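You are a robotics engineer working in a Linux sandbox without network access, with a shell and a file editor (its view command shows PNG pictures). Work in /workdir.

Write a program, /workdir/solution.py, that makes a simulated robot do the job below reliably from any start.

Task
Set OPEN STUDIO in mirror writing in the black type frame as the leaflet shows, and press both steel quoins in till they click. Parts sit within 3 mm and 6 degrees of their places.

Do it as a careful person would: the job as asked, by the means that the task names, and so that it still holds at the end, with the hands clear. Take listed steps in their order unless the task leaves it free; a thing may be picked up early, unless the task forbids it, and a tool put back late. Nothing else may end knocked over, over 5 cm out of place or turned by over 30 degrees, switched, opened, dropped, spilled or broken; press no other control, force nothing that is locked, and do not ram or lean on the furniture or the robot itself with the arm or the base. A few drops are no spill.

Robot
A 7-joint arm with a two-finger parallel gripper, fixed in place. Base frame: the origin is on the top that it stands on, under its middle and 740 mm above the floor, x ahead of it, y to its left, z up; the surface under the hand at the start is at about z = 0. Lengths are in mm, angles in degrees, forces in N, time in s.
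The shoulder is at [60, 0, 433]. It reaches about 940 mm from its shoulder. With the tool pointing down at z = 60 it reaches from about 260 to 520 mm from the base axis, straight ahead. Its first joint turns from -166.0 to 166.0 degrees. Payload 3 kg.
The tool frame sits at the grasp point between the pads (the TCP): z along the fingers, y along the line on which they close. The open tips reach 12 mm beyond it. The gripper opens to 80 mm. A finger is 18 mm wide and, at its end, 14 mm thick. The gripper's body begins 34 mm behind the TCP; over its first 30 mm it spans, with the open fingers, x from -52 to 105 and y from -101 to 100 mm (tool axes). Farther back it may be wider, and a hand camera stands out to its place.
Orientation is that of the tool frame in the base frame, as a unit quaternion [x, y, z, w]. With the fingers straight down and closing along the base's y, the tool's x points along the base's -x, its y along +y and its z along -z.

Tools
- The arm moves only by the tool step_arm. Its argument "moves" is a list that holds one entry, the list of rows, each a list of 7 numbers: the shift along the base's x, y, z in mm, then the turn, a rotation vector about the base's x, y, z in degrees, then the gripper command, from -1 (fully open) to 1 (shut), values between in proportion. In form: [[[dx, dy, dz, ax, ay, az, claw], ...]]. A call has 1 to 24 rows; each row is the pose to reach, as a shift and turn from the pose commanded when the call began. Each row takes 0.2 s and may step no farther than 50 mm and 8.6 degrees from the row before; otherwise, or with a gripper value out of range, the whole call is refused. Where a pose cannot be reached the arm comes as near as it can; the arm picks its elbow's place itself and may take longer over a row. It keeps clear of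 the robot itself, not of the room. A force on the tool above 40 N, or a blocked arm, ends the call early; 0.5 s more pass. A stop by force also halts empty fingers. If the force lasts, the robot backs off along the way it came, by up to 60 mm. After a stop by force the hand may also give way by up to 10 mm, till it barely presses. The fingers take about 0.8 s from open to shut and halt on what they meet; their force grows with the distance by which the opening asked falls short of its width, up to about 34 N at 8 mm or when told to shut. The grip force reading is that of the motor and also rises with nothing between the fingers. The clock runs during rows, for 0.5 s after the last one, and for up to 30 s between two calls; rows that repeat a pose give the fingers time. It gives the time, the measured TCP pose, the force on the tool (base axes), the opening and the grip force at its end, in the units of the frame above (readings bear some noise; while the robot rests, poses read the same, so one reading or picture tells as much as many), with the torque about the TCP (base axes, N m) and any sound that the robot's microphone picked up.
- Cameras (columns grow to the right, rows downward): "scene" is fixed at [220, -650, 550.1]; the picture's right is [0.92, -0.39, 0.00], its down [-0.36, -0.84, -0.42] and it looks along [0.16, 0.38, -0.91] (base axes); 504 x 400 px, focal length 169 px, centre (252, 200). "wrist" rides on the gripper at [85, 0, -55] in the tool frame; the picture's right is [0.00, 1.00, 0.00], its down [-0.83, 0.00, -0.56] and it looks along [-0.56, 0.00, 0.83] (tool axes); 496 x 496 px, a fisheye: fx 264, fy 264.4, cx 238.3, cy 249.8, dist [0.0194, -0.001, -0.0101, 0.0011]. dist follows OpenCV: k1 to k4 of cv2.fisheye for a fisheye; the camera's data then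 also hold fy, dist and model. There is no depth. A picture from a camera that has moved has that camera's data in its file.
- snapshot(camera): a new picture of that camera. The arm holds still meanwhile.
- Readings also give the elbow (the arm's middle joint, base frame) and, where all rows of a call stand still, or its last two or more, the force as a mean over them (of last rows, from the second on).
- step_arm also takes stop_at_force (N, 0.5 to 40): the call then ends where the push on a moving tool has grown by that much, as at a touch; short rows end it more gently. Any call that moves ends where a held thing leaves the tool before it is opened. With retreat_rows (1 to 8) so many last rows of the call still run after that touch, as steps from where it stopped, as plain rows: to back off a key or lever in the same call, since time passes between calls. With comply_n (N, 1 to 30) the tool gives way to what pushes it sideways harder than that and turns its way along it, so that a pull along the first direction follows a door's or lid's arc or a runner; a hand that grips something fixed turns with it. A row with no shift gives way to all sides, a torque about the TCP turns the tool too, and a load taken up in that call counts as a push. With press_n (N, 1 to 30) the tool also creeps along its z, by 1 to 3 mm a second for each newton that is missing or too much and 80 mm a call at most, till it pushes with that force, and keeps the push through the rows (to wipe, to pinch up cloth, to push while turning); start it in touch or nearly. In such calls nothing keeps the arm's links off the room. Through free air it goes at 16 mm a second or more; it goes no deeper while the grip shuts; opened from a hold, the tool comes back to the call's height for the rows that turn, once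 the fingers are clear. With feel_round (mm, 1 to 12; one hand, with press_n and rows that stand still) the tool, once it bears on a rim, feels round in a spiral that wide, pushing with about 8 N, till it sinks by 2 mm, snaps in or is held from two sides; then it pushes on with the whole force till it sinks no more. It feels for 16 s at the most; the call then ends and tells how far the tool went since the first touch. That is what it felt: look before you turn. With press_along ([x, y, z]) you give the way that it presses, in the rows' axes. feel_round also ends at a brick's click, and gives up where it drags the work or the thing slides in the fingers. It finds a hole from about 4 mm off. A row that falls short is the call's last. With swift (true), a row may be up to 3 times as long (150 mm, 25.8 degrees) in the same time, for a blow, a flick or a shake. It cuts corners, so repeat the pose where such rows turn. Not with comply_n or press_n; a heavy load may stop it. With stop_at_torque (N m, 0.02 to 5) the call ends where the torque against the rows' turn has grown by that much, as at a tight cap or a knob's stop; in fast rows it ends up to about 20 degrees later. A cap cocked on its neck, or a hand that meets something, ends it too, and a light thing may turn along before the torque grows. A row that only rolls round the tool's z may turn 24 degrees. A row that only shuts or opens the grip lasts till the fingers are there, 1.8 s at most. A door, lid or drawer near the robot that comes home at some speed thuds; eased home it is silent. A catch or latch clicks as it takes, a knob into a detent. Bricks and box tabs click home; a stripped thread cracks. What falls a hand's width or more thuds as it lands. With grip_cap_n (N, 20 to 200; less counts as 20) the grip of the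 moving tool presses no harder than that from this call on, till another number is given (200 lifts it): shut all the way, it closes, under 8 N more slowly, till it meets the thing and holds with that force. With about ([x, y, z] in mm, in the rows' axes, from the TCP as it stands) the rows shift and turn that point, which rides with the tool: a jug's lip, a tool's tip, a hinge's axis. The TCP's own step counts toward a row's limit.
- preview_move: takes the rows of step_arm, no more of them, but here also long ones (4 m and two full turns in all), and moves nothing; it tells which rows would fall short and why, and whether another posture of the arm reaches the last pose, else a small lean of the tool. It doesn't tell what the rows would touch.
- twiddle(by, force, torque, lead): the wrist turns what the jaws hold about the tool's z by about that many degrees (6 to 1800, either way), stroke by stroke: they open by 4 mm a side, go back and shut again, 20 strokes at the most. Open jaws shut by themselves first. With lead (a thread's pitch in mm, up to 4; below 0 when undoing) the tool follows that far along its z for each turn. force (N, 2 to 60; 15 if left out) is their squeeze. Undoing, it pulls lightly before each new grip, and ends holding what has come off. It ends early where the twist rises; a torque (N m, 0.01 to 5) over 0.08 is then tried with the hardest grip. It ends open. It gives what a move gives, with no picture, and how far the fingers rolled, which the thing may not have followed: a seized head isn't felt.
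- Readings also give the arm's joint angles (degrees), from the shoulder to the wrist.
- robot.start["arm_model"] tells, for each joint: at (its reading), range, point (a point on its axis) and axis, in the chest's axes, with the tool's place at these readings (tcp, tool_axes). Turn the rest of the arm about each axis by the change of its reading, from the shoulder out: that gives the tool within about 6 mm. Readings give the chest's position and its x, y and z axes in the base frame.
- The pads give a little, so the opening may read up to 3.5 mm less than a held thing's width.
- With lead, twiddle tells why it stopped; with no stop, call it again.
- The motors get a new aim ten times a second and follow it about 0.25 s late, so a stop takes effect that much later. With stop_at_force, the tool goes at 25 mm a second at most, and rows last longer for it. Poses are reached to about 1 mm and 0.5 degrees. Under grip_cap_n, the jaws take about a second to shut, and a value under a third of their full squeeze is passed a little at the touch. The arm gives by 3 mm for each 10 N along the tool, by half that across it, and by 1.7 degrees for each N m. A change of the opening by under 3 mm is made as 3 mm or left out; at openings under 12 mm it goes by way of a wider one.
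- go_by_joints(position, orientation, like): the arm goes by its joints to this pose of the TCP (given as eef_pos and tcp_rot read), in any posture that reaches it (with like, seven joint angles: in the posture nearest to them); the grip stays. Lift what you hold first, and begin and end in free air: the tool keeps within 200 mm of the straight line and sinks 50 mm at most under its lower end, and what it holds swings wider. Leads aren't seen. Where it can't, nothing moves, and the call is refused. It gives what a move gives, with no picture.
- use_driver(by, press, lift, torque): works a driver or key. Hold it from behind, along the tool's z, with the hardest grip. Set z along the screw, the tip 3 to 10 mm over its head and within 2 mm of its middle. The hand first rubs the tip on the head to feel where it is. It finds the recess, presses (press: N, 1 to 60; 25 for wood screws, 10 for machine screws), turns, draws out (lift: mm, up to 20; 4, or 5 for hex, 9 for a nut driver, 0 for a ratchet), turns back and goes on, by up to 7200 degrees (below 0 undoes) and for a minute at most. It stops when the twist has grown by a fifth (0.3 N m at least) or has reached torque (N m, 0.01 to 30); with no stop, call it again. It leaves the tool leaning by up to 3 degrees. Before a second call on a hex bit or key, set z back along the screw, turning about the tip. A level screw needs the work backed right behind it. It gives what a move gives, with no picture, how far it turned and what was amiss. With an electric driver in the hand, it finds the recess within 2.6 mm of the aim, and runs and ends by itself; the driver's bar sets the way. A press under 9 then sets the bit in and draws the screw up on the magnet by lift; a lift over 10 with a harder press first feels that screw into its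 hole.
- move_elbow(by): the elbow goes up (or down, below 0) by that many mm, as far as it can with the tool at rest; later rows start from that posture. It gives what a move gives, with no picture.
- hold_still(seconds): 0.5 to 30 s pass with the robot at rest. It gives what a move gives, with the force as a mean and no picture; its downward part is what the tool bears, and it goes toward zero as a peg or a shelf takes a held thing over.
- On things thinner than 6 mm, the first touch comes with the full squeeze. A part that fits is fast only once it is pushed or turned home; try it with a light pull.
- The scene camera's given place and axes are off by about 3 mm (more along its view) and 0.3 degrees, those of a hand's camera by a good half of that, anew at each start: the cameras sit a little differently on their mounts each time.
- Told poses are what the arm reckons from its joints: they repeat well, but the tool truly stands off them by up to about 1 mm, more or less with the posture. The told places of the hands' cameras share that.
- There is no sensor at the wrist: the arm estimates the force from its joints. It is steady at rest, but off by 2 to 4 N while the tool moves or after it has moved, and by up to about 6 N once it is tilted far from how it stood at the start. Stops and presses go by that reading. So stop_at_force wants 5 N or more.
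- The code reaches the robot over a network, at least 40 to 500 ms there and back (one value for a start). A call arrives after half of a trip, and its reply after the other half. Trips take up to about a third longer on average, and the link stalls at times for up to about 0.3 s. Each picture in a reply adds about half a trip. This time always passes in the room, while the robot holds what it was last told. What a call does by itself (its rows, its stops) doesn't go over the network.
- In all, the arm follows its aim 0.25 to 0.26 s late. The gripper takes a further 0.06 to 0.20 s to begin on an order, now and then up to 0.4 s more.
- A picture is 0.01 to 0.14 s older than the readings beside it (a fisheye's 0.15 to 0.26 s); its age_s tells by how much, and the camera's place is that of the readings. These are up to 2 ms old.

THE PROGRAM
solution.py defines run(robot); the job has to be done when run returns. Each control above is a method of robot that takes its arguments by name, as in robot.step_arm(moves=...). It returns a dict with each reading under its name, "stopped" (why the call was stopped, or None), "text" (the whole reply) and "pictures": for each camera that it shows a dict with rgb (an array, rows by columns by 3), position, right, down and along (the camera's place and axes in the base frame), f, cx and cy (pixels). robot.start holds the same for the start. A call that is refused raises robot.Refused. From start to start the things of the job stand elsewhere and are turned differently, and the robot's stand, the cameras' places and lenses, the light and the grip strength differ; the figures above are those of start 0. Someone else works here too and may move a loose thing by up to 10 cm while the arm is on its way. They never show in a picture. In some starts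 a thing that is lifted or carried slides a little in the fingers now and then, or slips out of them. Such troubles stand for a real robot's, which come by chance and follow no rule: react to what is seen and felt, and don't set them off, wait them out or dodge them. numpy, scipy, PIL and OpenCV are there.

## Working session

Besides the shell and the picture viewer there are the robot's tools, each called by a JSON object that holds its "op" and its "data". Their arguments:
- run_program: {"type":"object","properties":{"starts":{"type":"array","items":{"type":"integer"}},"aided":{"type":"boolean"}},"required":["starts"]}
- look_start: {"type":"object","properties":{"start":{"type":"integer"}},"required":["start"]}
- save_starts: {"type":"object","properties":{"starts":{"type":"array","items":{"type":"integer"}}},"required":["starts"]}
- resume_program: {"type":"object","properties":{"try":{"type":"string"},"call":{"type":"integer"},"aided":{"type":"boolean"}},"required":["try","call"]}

Start 0 reads:
clock: 0.0
eef_pos: [356.7, -382.8, 308.2]
tcp_rot: [0.0, 1.0, 0.0, 0.0]
wrist_force: [0.0, 0.0, 0.0]
wrist_torque: [0.0, 0.0, 0.0]
gripper_width: 80.2
grasp_force: 0.0
joint angles: [-52.1, -0.3, -0.2, 139.0, 0.0, 41.2, -52.2]
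elbow: [110.1, -64.0, 749.0]
chest position: [0.0, -0.1, 432.9]
chest axes: [[1.0, 0.0, 0.0], [0.0, 1.0, 0.0], [0.0, 0.0, 1.0]]
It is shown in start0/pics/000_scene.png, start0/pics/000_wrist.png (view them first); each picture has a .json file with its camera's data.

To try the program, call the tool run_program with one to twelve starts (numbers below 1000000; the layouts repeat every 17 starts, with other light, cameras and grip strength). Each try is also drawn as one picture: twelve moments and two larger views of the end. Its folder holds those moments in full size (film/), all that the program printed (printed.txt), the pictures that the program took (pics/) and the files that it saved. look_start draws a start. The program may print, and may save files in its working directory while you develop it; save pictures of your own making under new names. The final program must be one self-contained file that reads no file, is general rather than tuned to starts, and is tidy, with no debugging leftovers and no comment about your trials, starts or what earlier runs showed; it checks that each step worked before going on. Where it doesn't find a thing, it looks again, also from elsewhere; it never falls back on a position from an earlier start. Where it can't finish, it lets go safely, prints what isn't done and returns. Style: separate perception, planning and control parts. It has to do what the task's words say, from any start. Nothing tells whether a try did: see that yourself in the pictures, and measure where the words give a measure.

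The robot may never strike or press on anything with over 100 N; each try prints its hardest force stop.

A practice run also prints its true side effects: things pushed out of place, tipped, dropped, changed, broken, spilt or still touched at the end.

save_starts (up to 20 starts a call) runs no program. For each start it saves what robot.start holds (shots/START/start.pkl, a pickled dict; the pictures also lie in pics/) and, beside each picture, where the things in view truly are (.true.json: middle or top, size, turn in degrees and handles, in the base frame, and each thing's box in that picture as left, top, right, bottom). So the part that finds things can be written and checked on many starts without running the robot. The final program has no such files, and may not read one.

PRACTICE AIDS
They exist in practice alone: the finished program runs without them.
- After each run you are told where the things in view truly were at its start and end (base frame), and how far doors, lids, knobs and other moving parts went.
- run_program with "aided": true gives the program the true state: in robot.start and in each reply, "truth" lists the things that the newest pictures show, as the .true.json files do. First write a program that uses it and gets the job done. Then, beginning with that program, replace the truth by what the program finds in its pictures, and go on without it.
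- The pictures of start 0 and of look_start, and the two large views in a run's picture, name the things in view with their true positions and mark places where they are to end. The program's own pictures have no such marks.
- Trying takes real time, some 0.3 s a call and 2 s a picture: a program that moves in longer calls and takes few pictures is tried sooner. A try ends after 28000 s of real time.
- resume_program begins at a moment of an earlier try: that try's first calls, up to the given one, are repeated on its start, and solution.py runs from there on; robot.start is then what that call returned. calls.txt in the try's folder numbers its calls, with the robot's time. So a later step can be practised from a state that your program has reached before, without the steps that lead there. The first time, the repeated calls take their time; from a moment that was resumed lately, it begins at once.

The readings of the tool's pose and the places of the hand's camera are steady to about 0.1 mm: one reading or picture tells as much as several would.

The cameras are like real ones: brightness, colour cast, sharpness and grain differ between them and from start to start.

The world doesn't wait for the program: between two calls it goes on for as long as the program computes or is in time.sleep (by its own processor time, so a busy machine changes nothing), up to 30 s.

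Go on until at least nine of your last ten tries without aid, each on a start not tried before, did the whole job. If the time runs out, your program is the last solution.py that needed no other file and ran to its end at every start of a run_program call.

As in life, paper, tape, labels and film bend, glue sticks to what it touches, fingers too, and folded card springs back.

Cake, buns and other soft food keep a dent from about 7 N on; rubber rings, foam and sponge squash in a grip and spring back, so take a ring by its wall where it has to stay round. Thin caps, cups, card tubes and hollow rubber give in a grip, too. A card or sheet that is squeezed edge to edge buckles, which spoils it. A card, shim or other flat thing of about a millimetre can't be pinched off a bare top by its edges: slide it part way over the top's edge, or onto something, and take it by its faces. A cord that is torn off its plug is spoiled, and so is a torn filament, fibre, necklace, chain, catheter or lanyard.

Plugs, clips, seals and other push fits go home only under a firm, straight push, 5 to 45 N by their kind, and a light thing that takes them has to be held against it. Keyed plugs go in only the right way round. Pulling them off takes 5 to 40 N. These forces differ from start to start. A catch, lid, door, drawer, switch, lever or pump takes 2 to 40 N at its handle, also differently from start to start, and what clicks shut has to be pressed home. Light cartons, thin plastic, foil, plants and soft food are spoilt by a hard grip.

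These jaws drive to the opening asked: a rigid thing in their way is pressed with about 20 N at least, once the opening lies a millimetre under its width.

```bash
cd /workdir; ls -laR . | head -50; cat start0/pics/*.json; nproc; free -g; python3 -V
```

```text
.:
total 16
drwxr-xr-x  4 agent agent 4096 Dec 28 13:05 .
drwxr-xr-x 22 root  root  4096 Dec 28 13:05 ..
drwxr-xr-x  2 agent agent 4096 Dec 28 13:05 pics
drwxr-xr-x  3 agent agent 4096 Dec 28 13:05 start0

./pics:
total 8
drwxr-xr-x 2 agent agent 4096 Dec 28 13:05 .
drwxr-xr-x 4 agent agent 4096 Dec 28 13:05 ..

./start0:
total 12
drwxr-xr-x 3 agent agent 4096 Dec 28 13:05 .
drwxr-xr-x 4 agent agent 4096 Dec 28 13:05 ..
drwxr-xr-x 2 agent agent 4096 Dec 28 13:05 pics

./start0/pics:
total 808
drwxr-xr-x 2 agent agent   4096 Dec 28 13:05 .
drwxr-xr-x 3 agent agent   4096 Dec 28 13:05 ..
-rw-r--r-- 1 agent agent    195 Jan  1  1970 000_scene.json
-rw-r--r-- 1 agent agent 387914 Jan  1  1970 000_scene.png
-rw-r--r-- 1 agent agent    268 Jan  1  1970 000_wrist.json
-rw-r--r-- 1 agent agent 418510 Jan  1  1970 000_wrist.png
{"position": [220.0, -650.0, 550.1], "right": [0.9201, -0.3916, 0.0], "down": [-0.3561, -0.8366, -0.4163], "along": [0.163, 0.3831, -0.9092], "f": 168.9, "cx": 252.0, "cy": 200.0, "age_s": 0.022}{"position": [272.0, -383.7, 363.8], "right": [-0.0003, 1.0, -0.0012], "down": [0.827, 0.001, 0.5622], "along": [0.5622, -0.0009, -0.827], "f": 264.0, "cx": 238.3, "cy": 249.8, "fy": 264.4, "dist": [0.0194, -0.001, -0.0101, 0.0011], "model": "fisheye", "age_s": 0.233}2
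               total        used        free      shared  buff/cache   available
Mem:               3           0           3           0           0           3
Swap:              0           0           0
Python 3.13.15
```

View /workdir/start0/pics/000_scene.png

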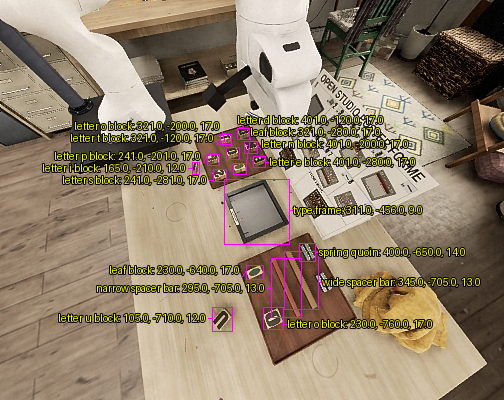

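View /workdir/start0/pics/000_wrist.png

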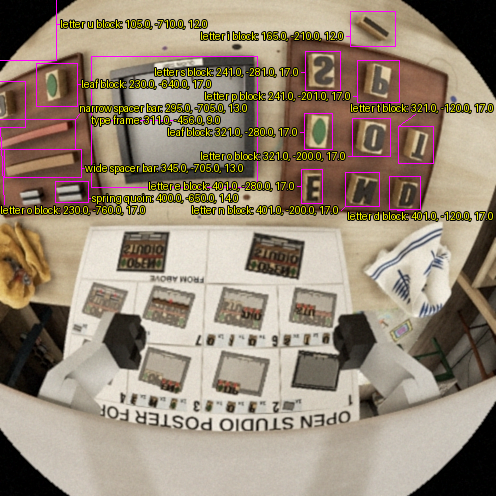

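{"op": "save_starts", "data": {"starts": [0,1,2,3,4,5,6,7,8,9,10,11,12,13,14,15,16]}}

```text
shots/0: start.pkl, pics/000_scene.true.json, pics/000_wrist.true.json
shots/1: start.pkl, pics/000_scene.true.json, pics/000_wrist.true.json
shots/2: start.pkl, pics/000_scene.true.json, pics/000_wrist.true.json
shots/3: start.pkl, pics/000_scene.true.json, pics/000_wrist.true.json
shots/4: start.pkl, pics/000_scene.true.json, pics/000_wrist.true.json
shots/5: start.pkl, pics/000_scene.true.json, pics/000_wrist.true.json
shots/6: start.pkl, pics/000_scene.true.json, pics/000_wrist.true.json
shots/7: start.pkl, pics/000_scene.true.json, pics/000_wrist.true.json
shots/8: start.pkl, pics/000_scene.true.json, pics/000_wrist.true.json
shots/9: start.pkl, pics/000_scene.true.json, pics/000_wrist.true.json
shots/10: start.pkl, pics/000_scene.true.json, pics/000_wrist.true.json
shots/11: start.pkl, pics/000_scene.true.json, pics/000_wrist.true.json
shots/12: start.pkl, pics/000_scene.true.json, pics/000_wrist.true.json
shots/13: start.pkl, pics/000_scene.true.json, pics/000_wrist.true.json
shots/14: start.pkl, pics/000_scene.true.json, pics/000_wrist.true.json
shots/15: start.pkl, pics/000_scene.true.json, pics/000_wrist.true.json
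shots/16: start.pkl, pics/000_scene.true.json, pics/000_wrist.true.json
```

{"op": "look_start", "data": {"start": 1}}

```text
clock: 0.0
eef_pos: [498.1, 255.4, 299.8]
tcp_rot: [0.0, 1.0, 0.0, 0.0]
wrist_force: [0.0, 0.0, 0.0]
wrist_torque: [0.0, 0.0, 0.0]
gripper_width: 79.9
grasp_force: 0.1
joint angles: [29.9, 4.1, 0.3, 134.9, 0.0, 41.1, 30.3]
elbow: [150.9, 53.1, 741.9]
chest position: [-0.1, -0.0, 433.0]
chest axes: [[1.0, 0.0, 0.0], [0.0, 1.0, 0.0], [0.0, 0.0, 1.0]]
pictures: runs/002_start1/pics/000_scene.png, runs/002_start1/pics/000_wrist.png
```

```bash
cd /workdir; ls shots/0 shots/0/pics; cat shots/0/pics/000_scene.true.json; echo; cat shots/0/pics/000_wrist.true.json; echo; python3 -c "
import pickle
d=pickle.load(open('shots/0/start.pkl','rb'))
for k,v in d.items():
    if k=='pictures':
        for c,p in v.items(): print(c,{a:(b if a!='rgb' else b.shape) for a,b in p.items()})
    else: print(k,v)
"; pip list 2>/dev/null
```

```text
shots/0:
pics
start.pkl

shots/0/pics:
000_scene.json
000_scene.png
000_scene.true.json
000_wrist.json
000_wrist.png
000_wrist.true.json
{"time_s": 0.0, "things": [{"name": "type frame", "centre": [311.0, -456.0, 9.0], "size": [186.0, 164.0, 17.0], "yaw": -89.0, "tilt": 0, "foot_top_z": [0.0, 17.0], "box": [224, 179, 289, 244]}, {"name": "leaf block", "centre": [321.0, -280.0, 17.0], "size": [22.0, 42.0, 23.0], "yaw": -90.0, "tilt": 0, "foot_top_z": [5.0, 28.0], "box": [233, 163, 246, 174]}, {"name": "letter o block", "centre": [321.0, -200.0, 17.0], "size": [32.0, 42.0, 23.0], "yaw": -91.0, "tilt": 0, "foot_top_z": [5.0, 28.0], "box": [226, 147, 239, 159]}, {"name": "letter p block", "centre": [241.0, -201.0, 17.0], "size": [26.0, 42.0, 23.0], "yaw": -94.0, "tilt": 0, "foot_top_z": [5.0, 28.0], "box": [207, 154, 219, 165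]}, {"name": "letter e block", "centre": [401.0, -280.0, 17.0], "size": [21.0, 42.0, 23.0], "yaw": -86.0, "tilt": 0, "foot_top_z": [5.0, 28.0], "box": [253, 156, 265, 167]}, {"name": "letter n block", "centre": [401.0, -200.0, 17.0], "size": [34.0, 42.0, 23.0], "yaw": -95.0, "tilt": 0, "foot_top_z": [5.0, 28.0], "box": [244, 141, 257, 153]}, {"name": "leaf block", "centre": [230.0, -640.0, 17.0], "size": [22.0, 42.0, 23.0], "yaw": -90.0, "tilt": 0, "foot_top_z": [5.0, 28.0], "box": [246, 265, 263, 279]}, {"name": "letter s block", "centre": [241.0, -281.0, 17.0], "size": [28.0, 42.0, 23.0], "yaw": -86.0, "tilt": 0, "foot_top_z": [5.0, 28.0], "box": [213, 169, 226, 181]}, {"name": "letter t block", "centre": [321.0, -120.0, 17.0], "size": [24.0, 42.0, 23.0], "yaw": -94.0, "tilt": 0, "foot_top_z": [5.0, 28.0], "box": [220, 134, 231, 144]}, {"name": "letter u block", "centre": [105.0, -710.0, 12.0], "size": [29.0, 42.0, 23.0], "yaw": 114.0, "tilt": 0, "foot_top_z": [0.0, 23.0], "box": [212, 307, 232, 331]}, {"name": "letter d block", "centre": [401.0, -120.0, 17.0], "size": [30.0, 42.0, 23.0], "yaw": -89.0, "tilt": 0, "foot_top_z": [5.0, 28.0], "box": [237, 128, 249, 139]}, {"name": "letter i block", "centre": [165.0, -210.0, 12.0], "size": [14.0, 42.0, 23.0], "yaw": 157.0, "tilt": 0, "foot_top_z": [0.0, 23.0], "box": [192, 162, 199, 174]}, {"name": "letter o block", "centre": [230.0, -760.0, 17.0], "size": [32.0, 42.0, 23.0], "yaw": -91.0, "tilt": 0, "foot_top_z": [5.0, 28.0], "box": [263, 307, 283, 329]}, {"name": "narrow spacer bar", "centre": [295.0, -705.0, 13.0], "size": [158.0, 12.0, 16.0], "yaw": -90.0, "tilt": 0, "foot_top_z": [5.0, 22.0], "box": [271, 258, 301, 317]}, {"name": "wide spacer bar", "centre": [345.0, -705.0, 13.0], "size": [158.0, 16.0, 16.0], "yaw":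 -90.0, "tilt": 0, "foot_top_z": [5.0, 22.0], "box": [284, 251, 318, 309]}, {"name": "spring quoin", "centre": [400.0, -650.0, 14.0], "size": [46.0, 24.0, 18.0], "yaw": -90.0, "tilt": 0, "foot_top_z": [5.0, 23.0], "box": [299, 243, 315, 261]}]}
{"time_s": 0.0, "things": [{"name": "type frame", "centre": [311.0, -456.0, 9.0], "size": [186.0, 164.0, 17.0], "yaw": -89.0, "tilt": 0, "foot_top_z": [0.0, 17.0], "box": [91, 56, 257, 187]}, {"name": "leaf block", "centre": [321.0, -280.0, 17.0], "size": [22.0, 42.0, 23.0], "yaw": -90.0, "tilt": 0, "foot_top_z": [5.0, 28.0], "box": [304, 113, 332, 149]}, {"name": "letter o block", "centre": [321.0, -200.0, 17.0], "size": [32.0, 42.0, 23.0], "yaw": -91.0, "tilt": 0, "foot_top_z": [5.0, 28.0], "box": [352, 118, 390, 156]}, {"name": "letter p block", "centre": [241.0, -201.0, 17.0], "size": [26.0, 42.0, 23.0], "yaw": -94.0, "tilt": 0, "foot_top_z": [5.0, 28.0], "box": [357, 60, 399, 102]}, {"name": "letter e block", "centre": [401.0, -280.0, 17.0], "size": [21.0, 42.0, 23.0], "yaw": -86.0, "tilt": 0, "foot_top_z": [5.0, 28.0], "box": [301, 169, 322, 203]}, {"name": "letter n block", "centre": [401.0, -200.0, 17.0], "size": [34.0, 42.0, 23.0], "yaw": -95.0, "tilt": 0, "foot_top_z": [5.0, 28.0], "box": [345, 172, 379, 206]}, {"name": "leaf block", "centre": [230.0, -640.0, 17.0], "size": [22.0, 42.0, 23.0], "yaw": -90.0, "tilt": 0, "foot_top_z": [5.0, 28.0], "box": [36, 63, 77, 106]}, {"name": "letter s block", "centre": [241.0, -281.0, 17.0], "size": [28.0, 42.0, 23.0], "yaw": -86.0, "tilt": 0, "foot_top_z": [5.0, 28.0], "box": [305, 51, 340, 90]}, {"name": "letter t block", "centre": [321.0, -120.0, 17.0], "size": [24.0, 42.0, 23.0], "yaw": -94.0, "tilt": 0, "foot_top_z": [5.0, 28.0], "box": [398, 126, 433, 163]}, {"name": "letter u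 block", "centre": [105.0, -710.0, 12.0], "size": [29.0, 42.0, 23.0], "yaw": 114.0, "tilt": 0, "foot_top_z": [0.0, 23.0], "box": [-10, -7, 56, 60]}, {"name": "letter d block", "centre": [401.0, -120.0, 17.0], "size": [30.0, 42.0, 23.0], "yaw": -89.0, "tilt": 0, "foot_top_z": [5.0, 28.0], "box": [389, 176, 420, 209]}, {"name": "letter i block", "centre": [165.0, -210.0, 12.0], "size": [14.0, 42.0, 23.0], "yaw": 157.0, "tilt": 0, "foot_top_z": [0.0, 23.0], "box": [350, 11, 395, 46]}, {"name": "letter o block", "centre": [230.0, -760.0, 17.0], "size": [32.0, 42.0, 23.0], "yaw": -91.0, "tilt": 0, "foot_top_z": [5.0, 28.0], "box": [-16, 81, 25, 127]}, {"name": "narrow spacer bar", "centre": [295.0, -705.0, 13.0], "size": [158.0, 12.0, 16.0], "yaw": -90.0, "tilt": 0, "foot_top_z": [5.0, 22.0], "box": [-2, 119, 75, 149]}, {"name": "wide spacer bar", "centre": [345.0, -705.0, 13.0], "size": [158.0, 16.0, 16.0], "yaw": -90.0, "tilt": 0, "foot_top_z": [5.0, 22.0], "box": [4, 149, 81, 177]}, {"name": "spring quoin", "centre": [400.0, -650.0, 14.0], "size": [46.0, 24.0, 18.0], "yaw": -90.0, "tilt": 0, "foot_top_z": [5.0, 23.0], "box": [55, 181, 88, 202]}]}
stopped None
text clock: 0.0
eef_pos: [356.7, -382.8, 308.2]
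tcp_rot: [0.0, 1.0, 0.0, 0.0]
wrist_force: [0.0, 0.0, 0.0]
wrist_torque: [0.0, 0.0, 0.0]
gripper_width: 80.2
grasp_force: 0.0
joint angles: [-52.1, -0.3, -0.2, 139.0, 0.0, 41.2, -52.2]
elbow: [110.1, -64.0, 749.0]
chest position: [0.0, -0.1, 432.9]
chest axes: [[1.0, 0.0, 0.0], [0.0, 1.0, 0.0], [0.0, 0.0, 1.0]]
clock 0.0
eef_pos [356.7, -382.8, 308.2]
tcp_rot [0.0, 1.0, 0.0, 0.0]
wrist_force [0.0, 0.0, 0.0]
wrist_torque [0.0, 0.0, 0.0]
gripper_width 80.2
grasp_force 0.0
joint angles [-52.1, -0.3, -0.2, 139.0, 0.0, 41.2, -52.2]
elbow [110.1, -64.0, 749.0]
chest position [0.0, -0.1, 432.9]
chest axes [[1.0, 0.0, 0.0], [0.0, 1.0, 0.0], [0.0, 0.0, 1.0]]
scene {'position': array([ 220. , -650. ,  550.1]), 'right': array([ 0.9201, -0.3916,  0.    ]), 'down': array([-0.3561, -0.8366, -0.4163]), 'along': array([ 0.163 ,  0.3831, -0.9092]), 'f': 168.9, 'cx': 252.0, 'cy': 200.0, 'age_s': 0.022, 'rgb': (400, 504, 3)}
wrist {'position': array([ 272. , -383.7,  363.8]), 'right': array([-3.0e-04,  1.0e+00, -1.2e-03]), 'down': array([0.827 , 0.001 , 0.5622]), 'along': array([ 0.5622, -0.0009, -0.827 ]), 'f': 264.0, 'cx': 238.3, 'cy': 249.8, 'fy': 264.4, 'dist': array([ 0.0194, -0.001 , -0.0101,  0.0011]), 'model': 'fisheye', 'age_s': 0.233, 'rgb': (496, 496, 3)}
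arm_model {'at': [-52.05, -0.29, -0.18, 139.04, -0.01, 41.23, -52.24], 'range': [[-164.0, 164.0], [-99.0, 99.0], [-164.0, 164.0], [6.0, 174.0], [-164.0, 164.0], [-33.0, 179.0], [-209.0, 119.0]], 'point': [[60.0, 0.0, 0.0], [60.0, 0.0, 0.0], [59.0, 1.3, 316.0], [109.5, -64.0, 316.5], [302.6, -313.2, 82.2], [302.6, -313.2, 82.2], [356.5, -382.7, -24.8]], 'axis': [[0.0, 0.0, 1.0], [0.7886, 0.6149, 0.0], [-0.0031, 0.004, 1.0], [0.7905, 0.6124, 0.0], [0.4038, -0.5213, -0.7518], [0.7905, 0.6125, -0.0001], [0.0002, -0.0003, -1.0]], 'slides': [False, False, False, False, False, False, False], 'tcp': [356.5, -382.8, -124.8], 'tool_axes': [[-1.0, -0.0002, -0.0002], [-0.0001, 1.0, -0.0003], [0.0002, -0.0003, -1.0]]}
```

View /workdir/runs/002_start1/pics/000_scene.png

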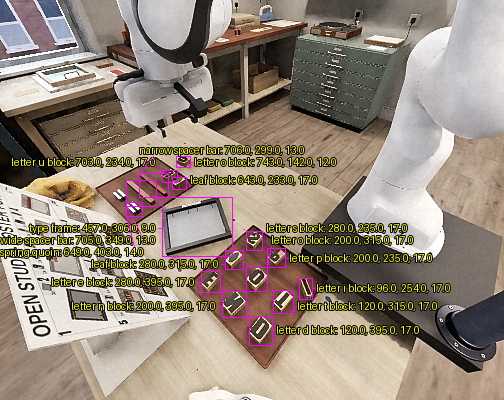

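View /workdir/runs/002_start1/pics/000_wrist.png

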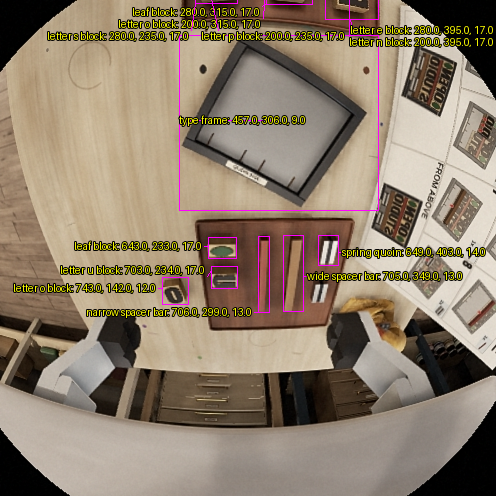

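```bash
cd /workdir; mkdir -p v; python3 -c "
import pickle,numpy as np,json,cv2
from PIL import Image
for cam in ['scene','wrist']:
  for part,rng in enumerate([range(0,9),range(9,17)]):
    ims=[]
    for s in rng:
        d=pickle.load(open(f'shots/{s}/start.pkl','rb'))
        im=d['pictures'][cam]['rgb'].copy()
        im=np.ascontiguousarray(im)
        cv2.putText(im,str(s),(5,25),0,0.9,(255,0,0),2)
        ims.append(im)
    while len(ims)<9: ims.append(np.zeros_like(ims[0]))
    H=max(i.shape[0] for i in ims);W=max(i.shape[1] for i in ims)
    ims=[np.pad(i,((0,H-i.shape[0]),(0,W-i.shape[1]),(0,0))) for i in ims]
    Image.fromarray(np.vstack([np.hstack(ims[i*3:i*3+3]) for i in range(3)])).save(f'v/all_{cam}{part}.png')
for s in range(17):
    d=pickle.load(open(f'shots/{s}/start.pkl','rb'))
    T={}
    for c in ['scene','wrist']:
        for t in json.load(open(f'shots/{s}/pics/000_{c}.true.json'))['things']:
            T[(t['name'],tuple(t['centre']))]=t
    print('==',s,d['eef_pos'],d['tcp_rot'],d['joint angles'],d['pictures']['scene']['position'],d['pictures']['scene']['f'],d['pictures']['wrist']['f'])
    print('; '.join(f\"{t['name'].replace('letter ','').replace(' block','')} {int(t['centre'][0])},{int(t['centre'][1])},{int(t['centre'][2])} {int(t['yaw'])}\" for k,t in sorted(T.items())))
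"; python3 -c "
import cv2,scipy,numpy;print(cv2.__version__,scipy.__version__,numpy.__version__)"; python3 -c "import torch"; python3 -c "import sklearn"; python3 -c "import matplotlib"; which gcc g++ cc; fc-list | head
```

```text
== 0 [356.7, -382.8, 308.2] [0.0, 1.0, 0.0, 0.0] [-52.1, -0.3, -0.2, 139.0, 0.0, 41.2, -52.2] [ 220.  -650.   550.1] 168.9 264.0
leaf 230,-640,17 -90; leaf 321,-280,17 -90; d 401,-120,17 -89; e 401,-280,17 -86; i 165,-210,12 157; n 401,-200,17 -95; o 230,-760,17 -91; o 321,-200,17 -91; p 241,-201,17 -94; s 241,-281,17 -86; t 321,-120,17 -94; u 105,-710,12 114; narrow spacer bar 295,-705,13 -90; spring quoin 400,-650,14 -90; type frame 311,-456,9 -89; wide spacer bar 345,-705,13 -90
== 1 [498.1, 255.4, 299.8] [0.0, 1.0, 0.0, 0.0] [29.9, 4.1, 0.3, 134.9, 0.0, 41.1, 30.3] [ 50. 500. 550.] 223.0 264.0
leaf 280,315,17 0; leaf 643,233,17 1; d 120,395,17 1; e 280,395,17 4; i 96,254,17 55; n 200,395,17 -5; o 200,315,17 -1; o 743,142,12 101; p 200,235,17 -4; s 280,235,17 4; t 120,315,17 -4; u 703,234,17 2; narrow spacer bar 706,299,13 1; spring quoin 649,403,14 1; type frame 457,306,9 61; wide spacer bar 705,349,13 1
== 2 [457.7, -163.7, 273.5] [0.0, 1.0, 0.0, 0.0] [-21.5, -4.0, -0.9, 150.2, -0.1, 33.8, -22.3] [220.  500.  710.1] 213.1 264.0
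leaf 289,322,17 -3; leaf 640,221,17 2; d 133,409,17 -1; e 292,402,17 1; i 148,260,17 144; n 212,406,17 -7; o 209,326,17 -4; o 725,127,12 70; p 206,246,17 -6; s 286,243,17 2; t 129,329,17 -7; u 813,248,17 43; narrow spacer bar 703,288,13 2; spring quoin 644,391,14 2; type frame 449,274,9 97; wide spacer bar 701,338,13 2
== 3 [137.4, -398.5, 237.2] [0.004, 1.0, 0.0, 0.001] [-77.5, -1.7, -1.5, 155.3, 0.2, 26.4, -78.8] [400. 500. 710.] 206.5 264.0
leaf 217,-242,17 -87; leaf 328,117,17 -89; d 404,279,17 -87; e 408,119,17 -85; i 212,293,17 -178; n 406,199,17 -93; o 243,-357,17 -16; o 326,197,17 -90; p 246,195,17 -92; s 248,115,17 -85; t 324,277,17 -93; u 221,-302,17 -86; narrow spacer bar 286,-304,13 -87; spring quoin 388,-243,14 -87; type frame 355,-54,9 -92; wide spacer bar 336,-301,13 -87
== 4 [454.5, -169.5, 295.5] [0.0, 1.0, 0.0, 0.0] [39.8, -16.0, -65.1, 148.9, -22.7, 40.3, -6.8] [ 220.  -650.   710.1] 168.9 264.0
leaf 230,-640,17 -90; leaf 315,-280,17 -90; d 395,-120,17 -89; e 395,-280,17 -86; i 224,-151,17 178; n 395,-200,17 -95; o 69,-723,12 174; o 315,-200,17 -91; p 235,-200,17 -94; s 235,-280,17 -86; t 315,-120,17 -94; u 221,-741,17 82; narrow spacer bar 295,-705,13 -90; spring quoin 400,-650,14 -90; type frame 338,-458,9 166; wide spacer bar 345,-705,13 -90
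== 5 [276.0, -334.4, 314.7] [-0.001, 1.0, 0.0, 0.003] [-56.5, -15.2, -0.7, 154.6, 0.1, 40.4, -57.4] [220. 500. 550.] 196.4 264.0
leaf 232,-647,17 -89; leaf 315,-280,17 -90; d 395,-120,17 -89; e 395,-280,17 -86; i 215,-154,17 53; n 395,-200,17 -95; o 145,-747,12 -86; o 315,-200,17 -91; p 235,-200,17 -94; s 235,-280,17 -86; t 315,-120,17 -94; u 233,-707,17 -88; narrow spacer bar 299,-710,13 -89; spring quoin 402,-652,14 -89; type frame 366,-448,9 -87; wide spacer bar 349,-709,13 -89
== 6 [396.3, 279.7, 266.5] [-0.001, 1.0, 0.0, 0.0] [38.3, -1.9, 1.5, 149.1, 0.2, 32.8, 39.6] [220.  650.  550.1] 217.7 264.0
leaf 289,330,17 3; leaf 640,230,17 0; d 125,401,17 4; e 285,409,17 7; i 108,233,17 -81; n 205,405,17 -2; o 209,325,17 2; o 728,120,12 72; p 178,265,17 -15; s 293,250,17 7; t 129,321,17 -1; u 700,230,17 1; narrow spacer bar 705,295,13 0; spring quoin 650,400,14 0; type frame 473,308,9 -79; wide spacer bar 705,345,13 0
== 7 [228.9, 499.1, 278.2] [0.0, 1.0, 0.0, 0.0] [72.0, 9.3, -0.7, 131.6, 0.2, 39.1, 71.2] [ 400. -500.  710.] 230.5 264.0
leaf 280,315,17 0; leaf 640,230,17 0; d 120,395,17 1; e 280,395,17 4; i 120,235,17 -5; n 200,395,17 -5; o 200,315,17 -1; o 747,134,12 112; p 228,251,17 40; s 280,235,17 4; t 120,315,17 -4; u 700,230,17 1; narrow spacer bar 705,295,13 0; spring quoin 650,400,14 0; type frame 462,342,9 0; wide spacer bar 705,345,13 0
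== 8 [114.1, -486.5, 272.3] [-0.001, 1.0, -0.001, 0.0] [-82.9, 4.8, -0.8, 139.2, 0.1, 36.0, -83.9] [ 400.  -650.   550.1] 226.6 264.0
leaf 230,-340,17 -90; leaf 316,12,17 -94; d 408,166,17 -93; e 396,6,17 -90; i 271,178,17 -87; n 402,86,17 -99; o 254,-523,17 -51; o 322,92,17 -95; p 231,120,17 75; s 237,17,17 -90; t 328,171,17 -98; u 104,-406,12 -141; narrow spacer bar 295,-405,13 -90; spring quoin 400,-350,14 -90; type frame 333,-152,9 -87; wide spacer bar 345,-405,13 -90
== 9 [244.5, -346.2, 316.3] [-0.001, 1.0, 0.0, 0.0] [-62.0, -16.3, 0.0, 155.4, 0.0, 40.9, -62.0] [ 400. -500.  550.] 211.4 264.0
leaf 350,96,17 -45; leaf 545,-219,17 -45; d 293,265,17 -44; e 407,152,17 -41; i 211,140,17 26; n 350,209,17 -50; o 293,152,17 -46; o 660,-307,17 -97; p 244,83,17 176; s 293,39,17 -41; t 237,209,17 -49; u 526,-339,12 21; narrow spacer bar 636,-219,13 -45; spring quoin 672,-106,14 -45; type frame 451,-36,9 49; wide spacer bar 672,-184,13 -45
== 10 [486.6, 277.8, 254.9] [0.0, 1.0, 0.001, 0.001] [32.7, 9.7, 0.4, 135.7, -0.1, 34.6, 33.2] [220.  650.  550.1] 212.6 264.0
leaf 280,315,17 0; leaf 640,230,17 0; d 120,395,17 1; e 280,395,17 4; i 175,228,17 -11; n 200,395,17 -5; o 200,315,17 -1; o 786,247,17 176; p 229,230,17 170; s 280,235,17 4; t 120,315,17 -4; u 700,230,17 1; narrow spacer bar 705,295,13 0; spring quoin 650,400,14 0; type frame 468,340,9 161; wide spacer bar 705,345,13 0
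== 11 [480.0, -151.2, 340.1] [0.0, 1.0, -0.001, 0.0] [18.5, -12.5, -38.4, 144.3, -10.9, 46.0, -11.6] [ 50.  650.  710.1] 196.0 264.0
leaf 138,308,17 -45; leaf 332,-7,17 -45; d 81,477,17 -44; e 194,364,17 -41; i -38,339,17 24; n 138,421,17 -50; o 81,364,17 -46; o 459,-108,17 69; p 25,308,17 -49; s 81,251,17 -41; t 25,421,17 -49; u 313,-113,12 -71; narrow spacer bar 424,-7,13 -45; spring quoin 460,106,14 -45; type frame 274,198,9 60; wide spacer bar 460,28,13 -45
== 12 [500.4, 252.5, 278.0] [0.0, 1.0, 0.0, 0.001] [28.8, 6.6, 1.0, 135.5, -0.2, 37.8, 30.0] [  50. -650.  710.] 215.2 264.0
leaf 357,93,17 -49; leaf 530,-220,17 -48; d 311,266,17 -48; e 417,145,17 -45; i 200,169,17 -77; n 364,205,17 -54; o 304,153,17 -50; o 639,-340,17 -132; p 255,77,17 -74; s 297,40,17 -45; t 251,213,17 -53; u 554,-370,12 -125; narrow spacer bar 622,-225,13 -48; spring quoin 664,-114,14 -48; type frame 458,-45,9 35; wide spacer bar 660,-192,13 -48
== 13 [522.1, -180.5, 245.0] [0.0, 1.0, 0.0, 0.0] [-28.1, 9.3, 6.6, 138.2, -2.0, 32.5, -19.9] [ 50. 650. 710.] 236.0 264.0
leaf 280,315,17 0; leaf 640,230,17 0; d 120,395,17 1; e 280,395,17 4; i 96,230,17 124; n 200,395,17 -5; o 200,315,17 -1; o 722,135,12 105; p 178,257,17 5; s 280,235,17 4; t 120,315,17 -4; u 788,239,17 55; narrow spacer bar 705,295,13 0; spring quoin 650,400,14 0; type frame 448,335,9 84; wide spacer bar 705,345,13 0
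== 14 [-206.7, 513.9, 321.4] [0.001, 1.0, 0.0, 0.0] [130.9, 13.0, -13.9, 119.2, 4.2, 48.2, 114.6] [400. 500. 710.] 178.5 264.0
leaf -25,421,17 45; leaf 290,615,17 45; d -194,364,17 46; e -81,477,17 49; i -81,251,17 40; n -138,421,17 40; o -81,364,17 44; o 404,730,17 163; p -6,317,17 0; s 32,364,17 49; t -138,308,17 41; u 423,629,12 -67; narrow spacer bar 290,707,13 45; spring quoin 177,742,14 45; type frame 98,534,9 44; wide spacer bar 255,742,13 45
== 15 [424.8, -340.0, 245.2] [0.002, 1.0, -0.001, 0.001] [-42.3, 9.5, -0.7, 137.8, 0.2, 32.6, -43.0] [400. 500. 710.] 220.5 264.0
leaf 230,-240,17 -90; leaf 315,120,17 -90; d 395,280,17 -89; e 395,120,17 -86; i 253,184,17 131; n 395,200,17 -95; o 252,-422,17 -158; o 315,200,17 -91; p 242,234,17 -79; s 235,120,17 -86; t 315,280,17 -94; u 149,-314,12 75; narrow spacer bar 295,-305,13 -90; spring quoin 400,-250,14 -90; type frame 330,-83,9 -88; wide spacer bar 345,-305,13 -90
== 16 [482.7, 48.2, 283.5] [0.0, 1.0, 0.0, 0.0] [3.9, -6.2, 2.6, 150.8, 0.5, 35.3, 6.1] [  50.  -500.   550.1] 243.7 264.0
leaf 421,25,17 -45; leaf 615,-290,17 -45; d 364,195,17 -44; e 477,82,17 -41; i 240,59,17 -165; n 421,138,17 -50; o 364,81,17 -46; o 692,-326,17 -129; p 308,25,17 -49; s 364,-32,17 -41; t 308,138,17 -49; u 564,-444,12 -150; narrow spacer bar 707,-290,13 -45; spring quoin 743,-176,14 -45; type frame 525,-119,9 108; wide spacer bar 743,-254,13 -45
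4.12.0 1.16.1 2.3.5Traceback (most recent call last):
  File "<string>", line 1, in <module>
    import torch
ModuleNotFoundError: No module named 'torch'
Traceback (most recent call last):
  File "<string>", line 1, in <module>
    import sklearn
ModuleNotFoundError: No module named 'sklearn'
Traceback (most recent call last):
  File "<string>", line 1, in <module>
    import matplotlib
ModuleNotFoundError: No module named 'matplotlib'
which: no gcc in (/usr/local/sbin:/usr/local/bin:/usr/sbin:/usr/bin:/sbin:/bin)
which: no g++ in (/usr/local/sbin:/usr/local/bin:/usr/sbin:/usr/bin:/sbin:/bin)
which: no cc in (/usr/local/sbin:/usr/local/bin:/usr/sbin:/usr/bin:/sbin:/bin)
bash: fc-list: command not found
```

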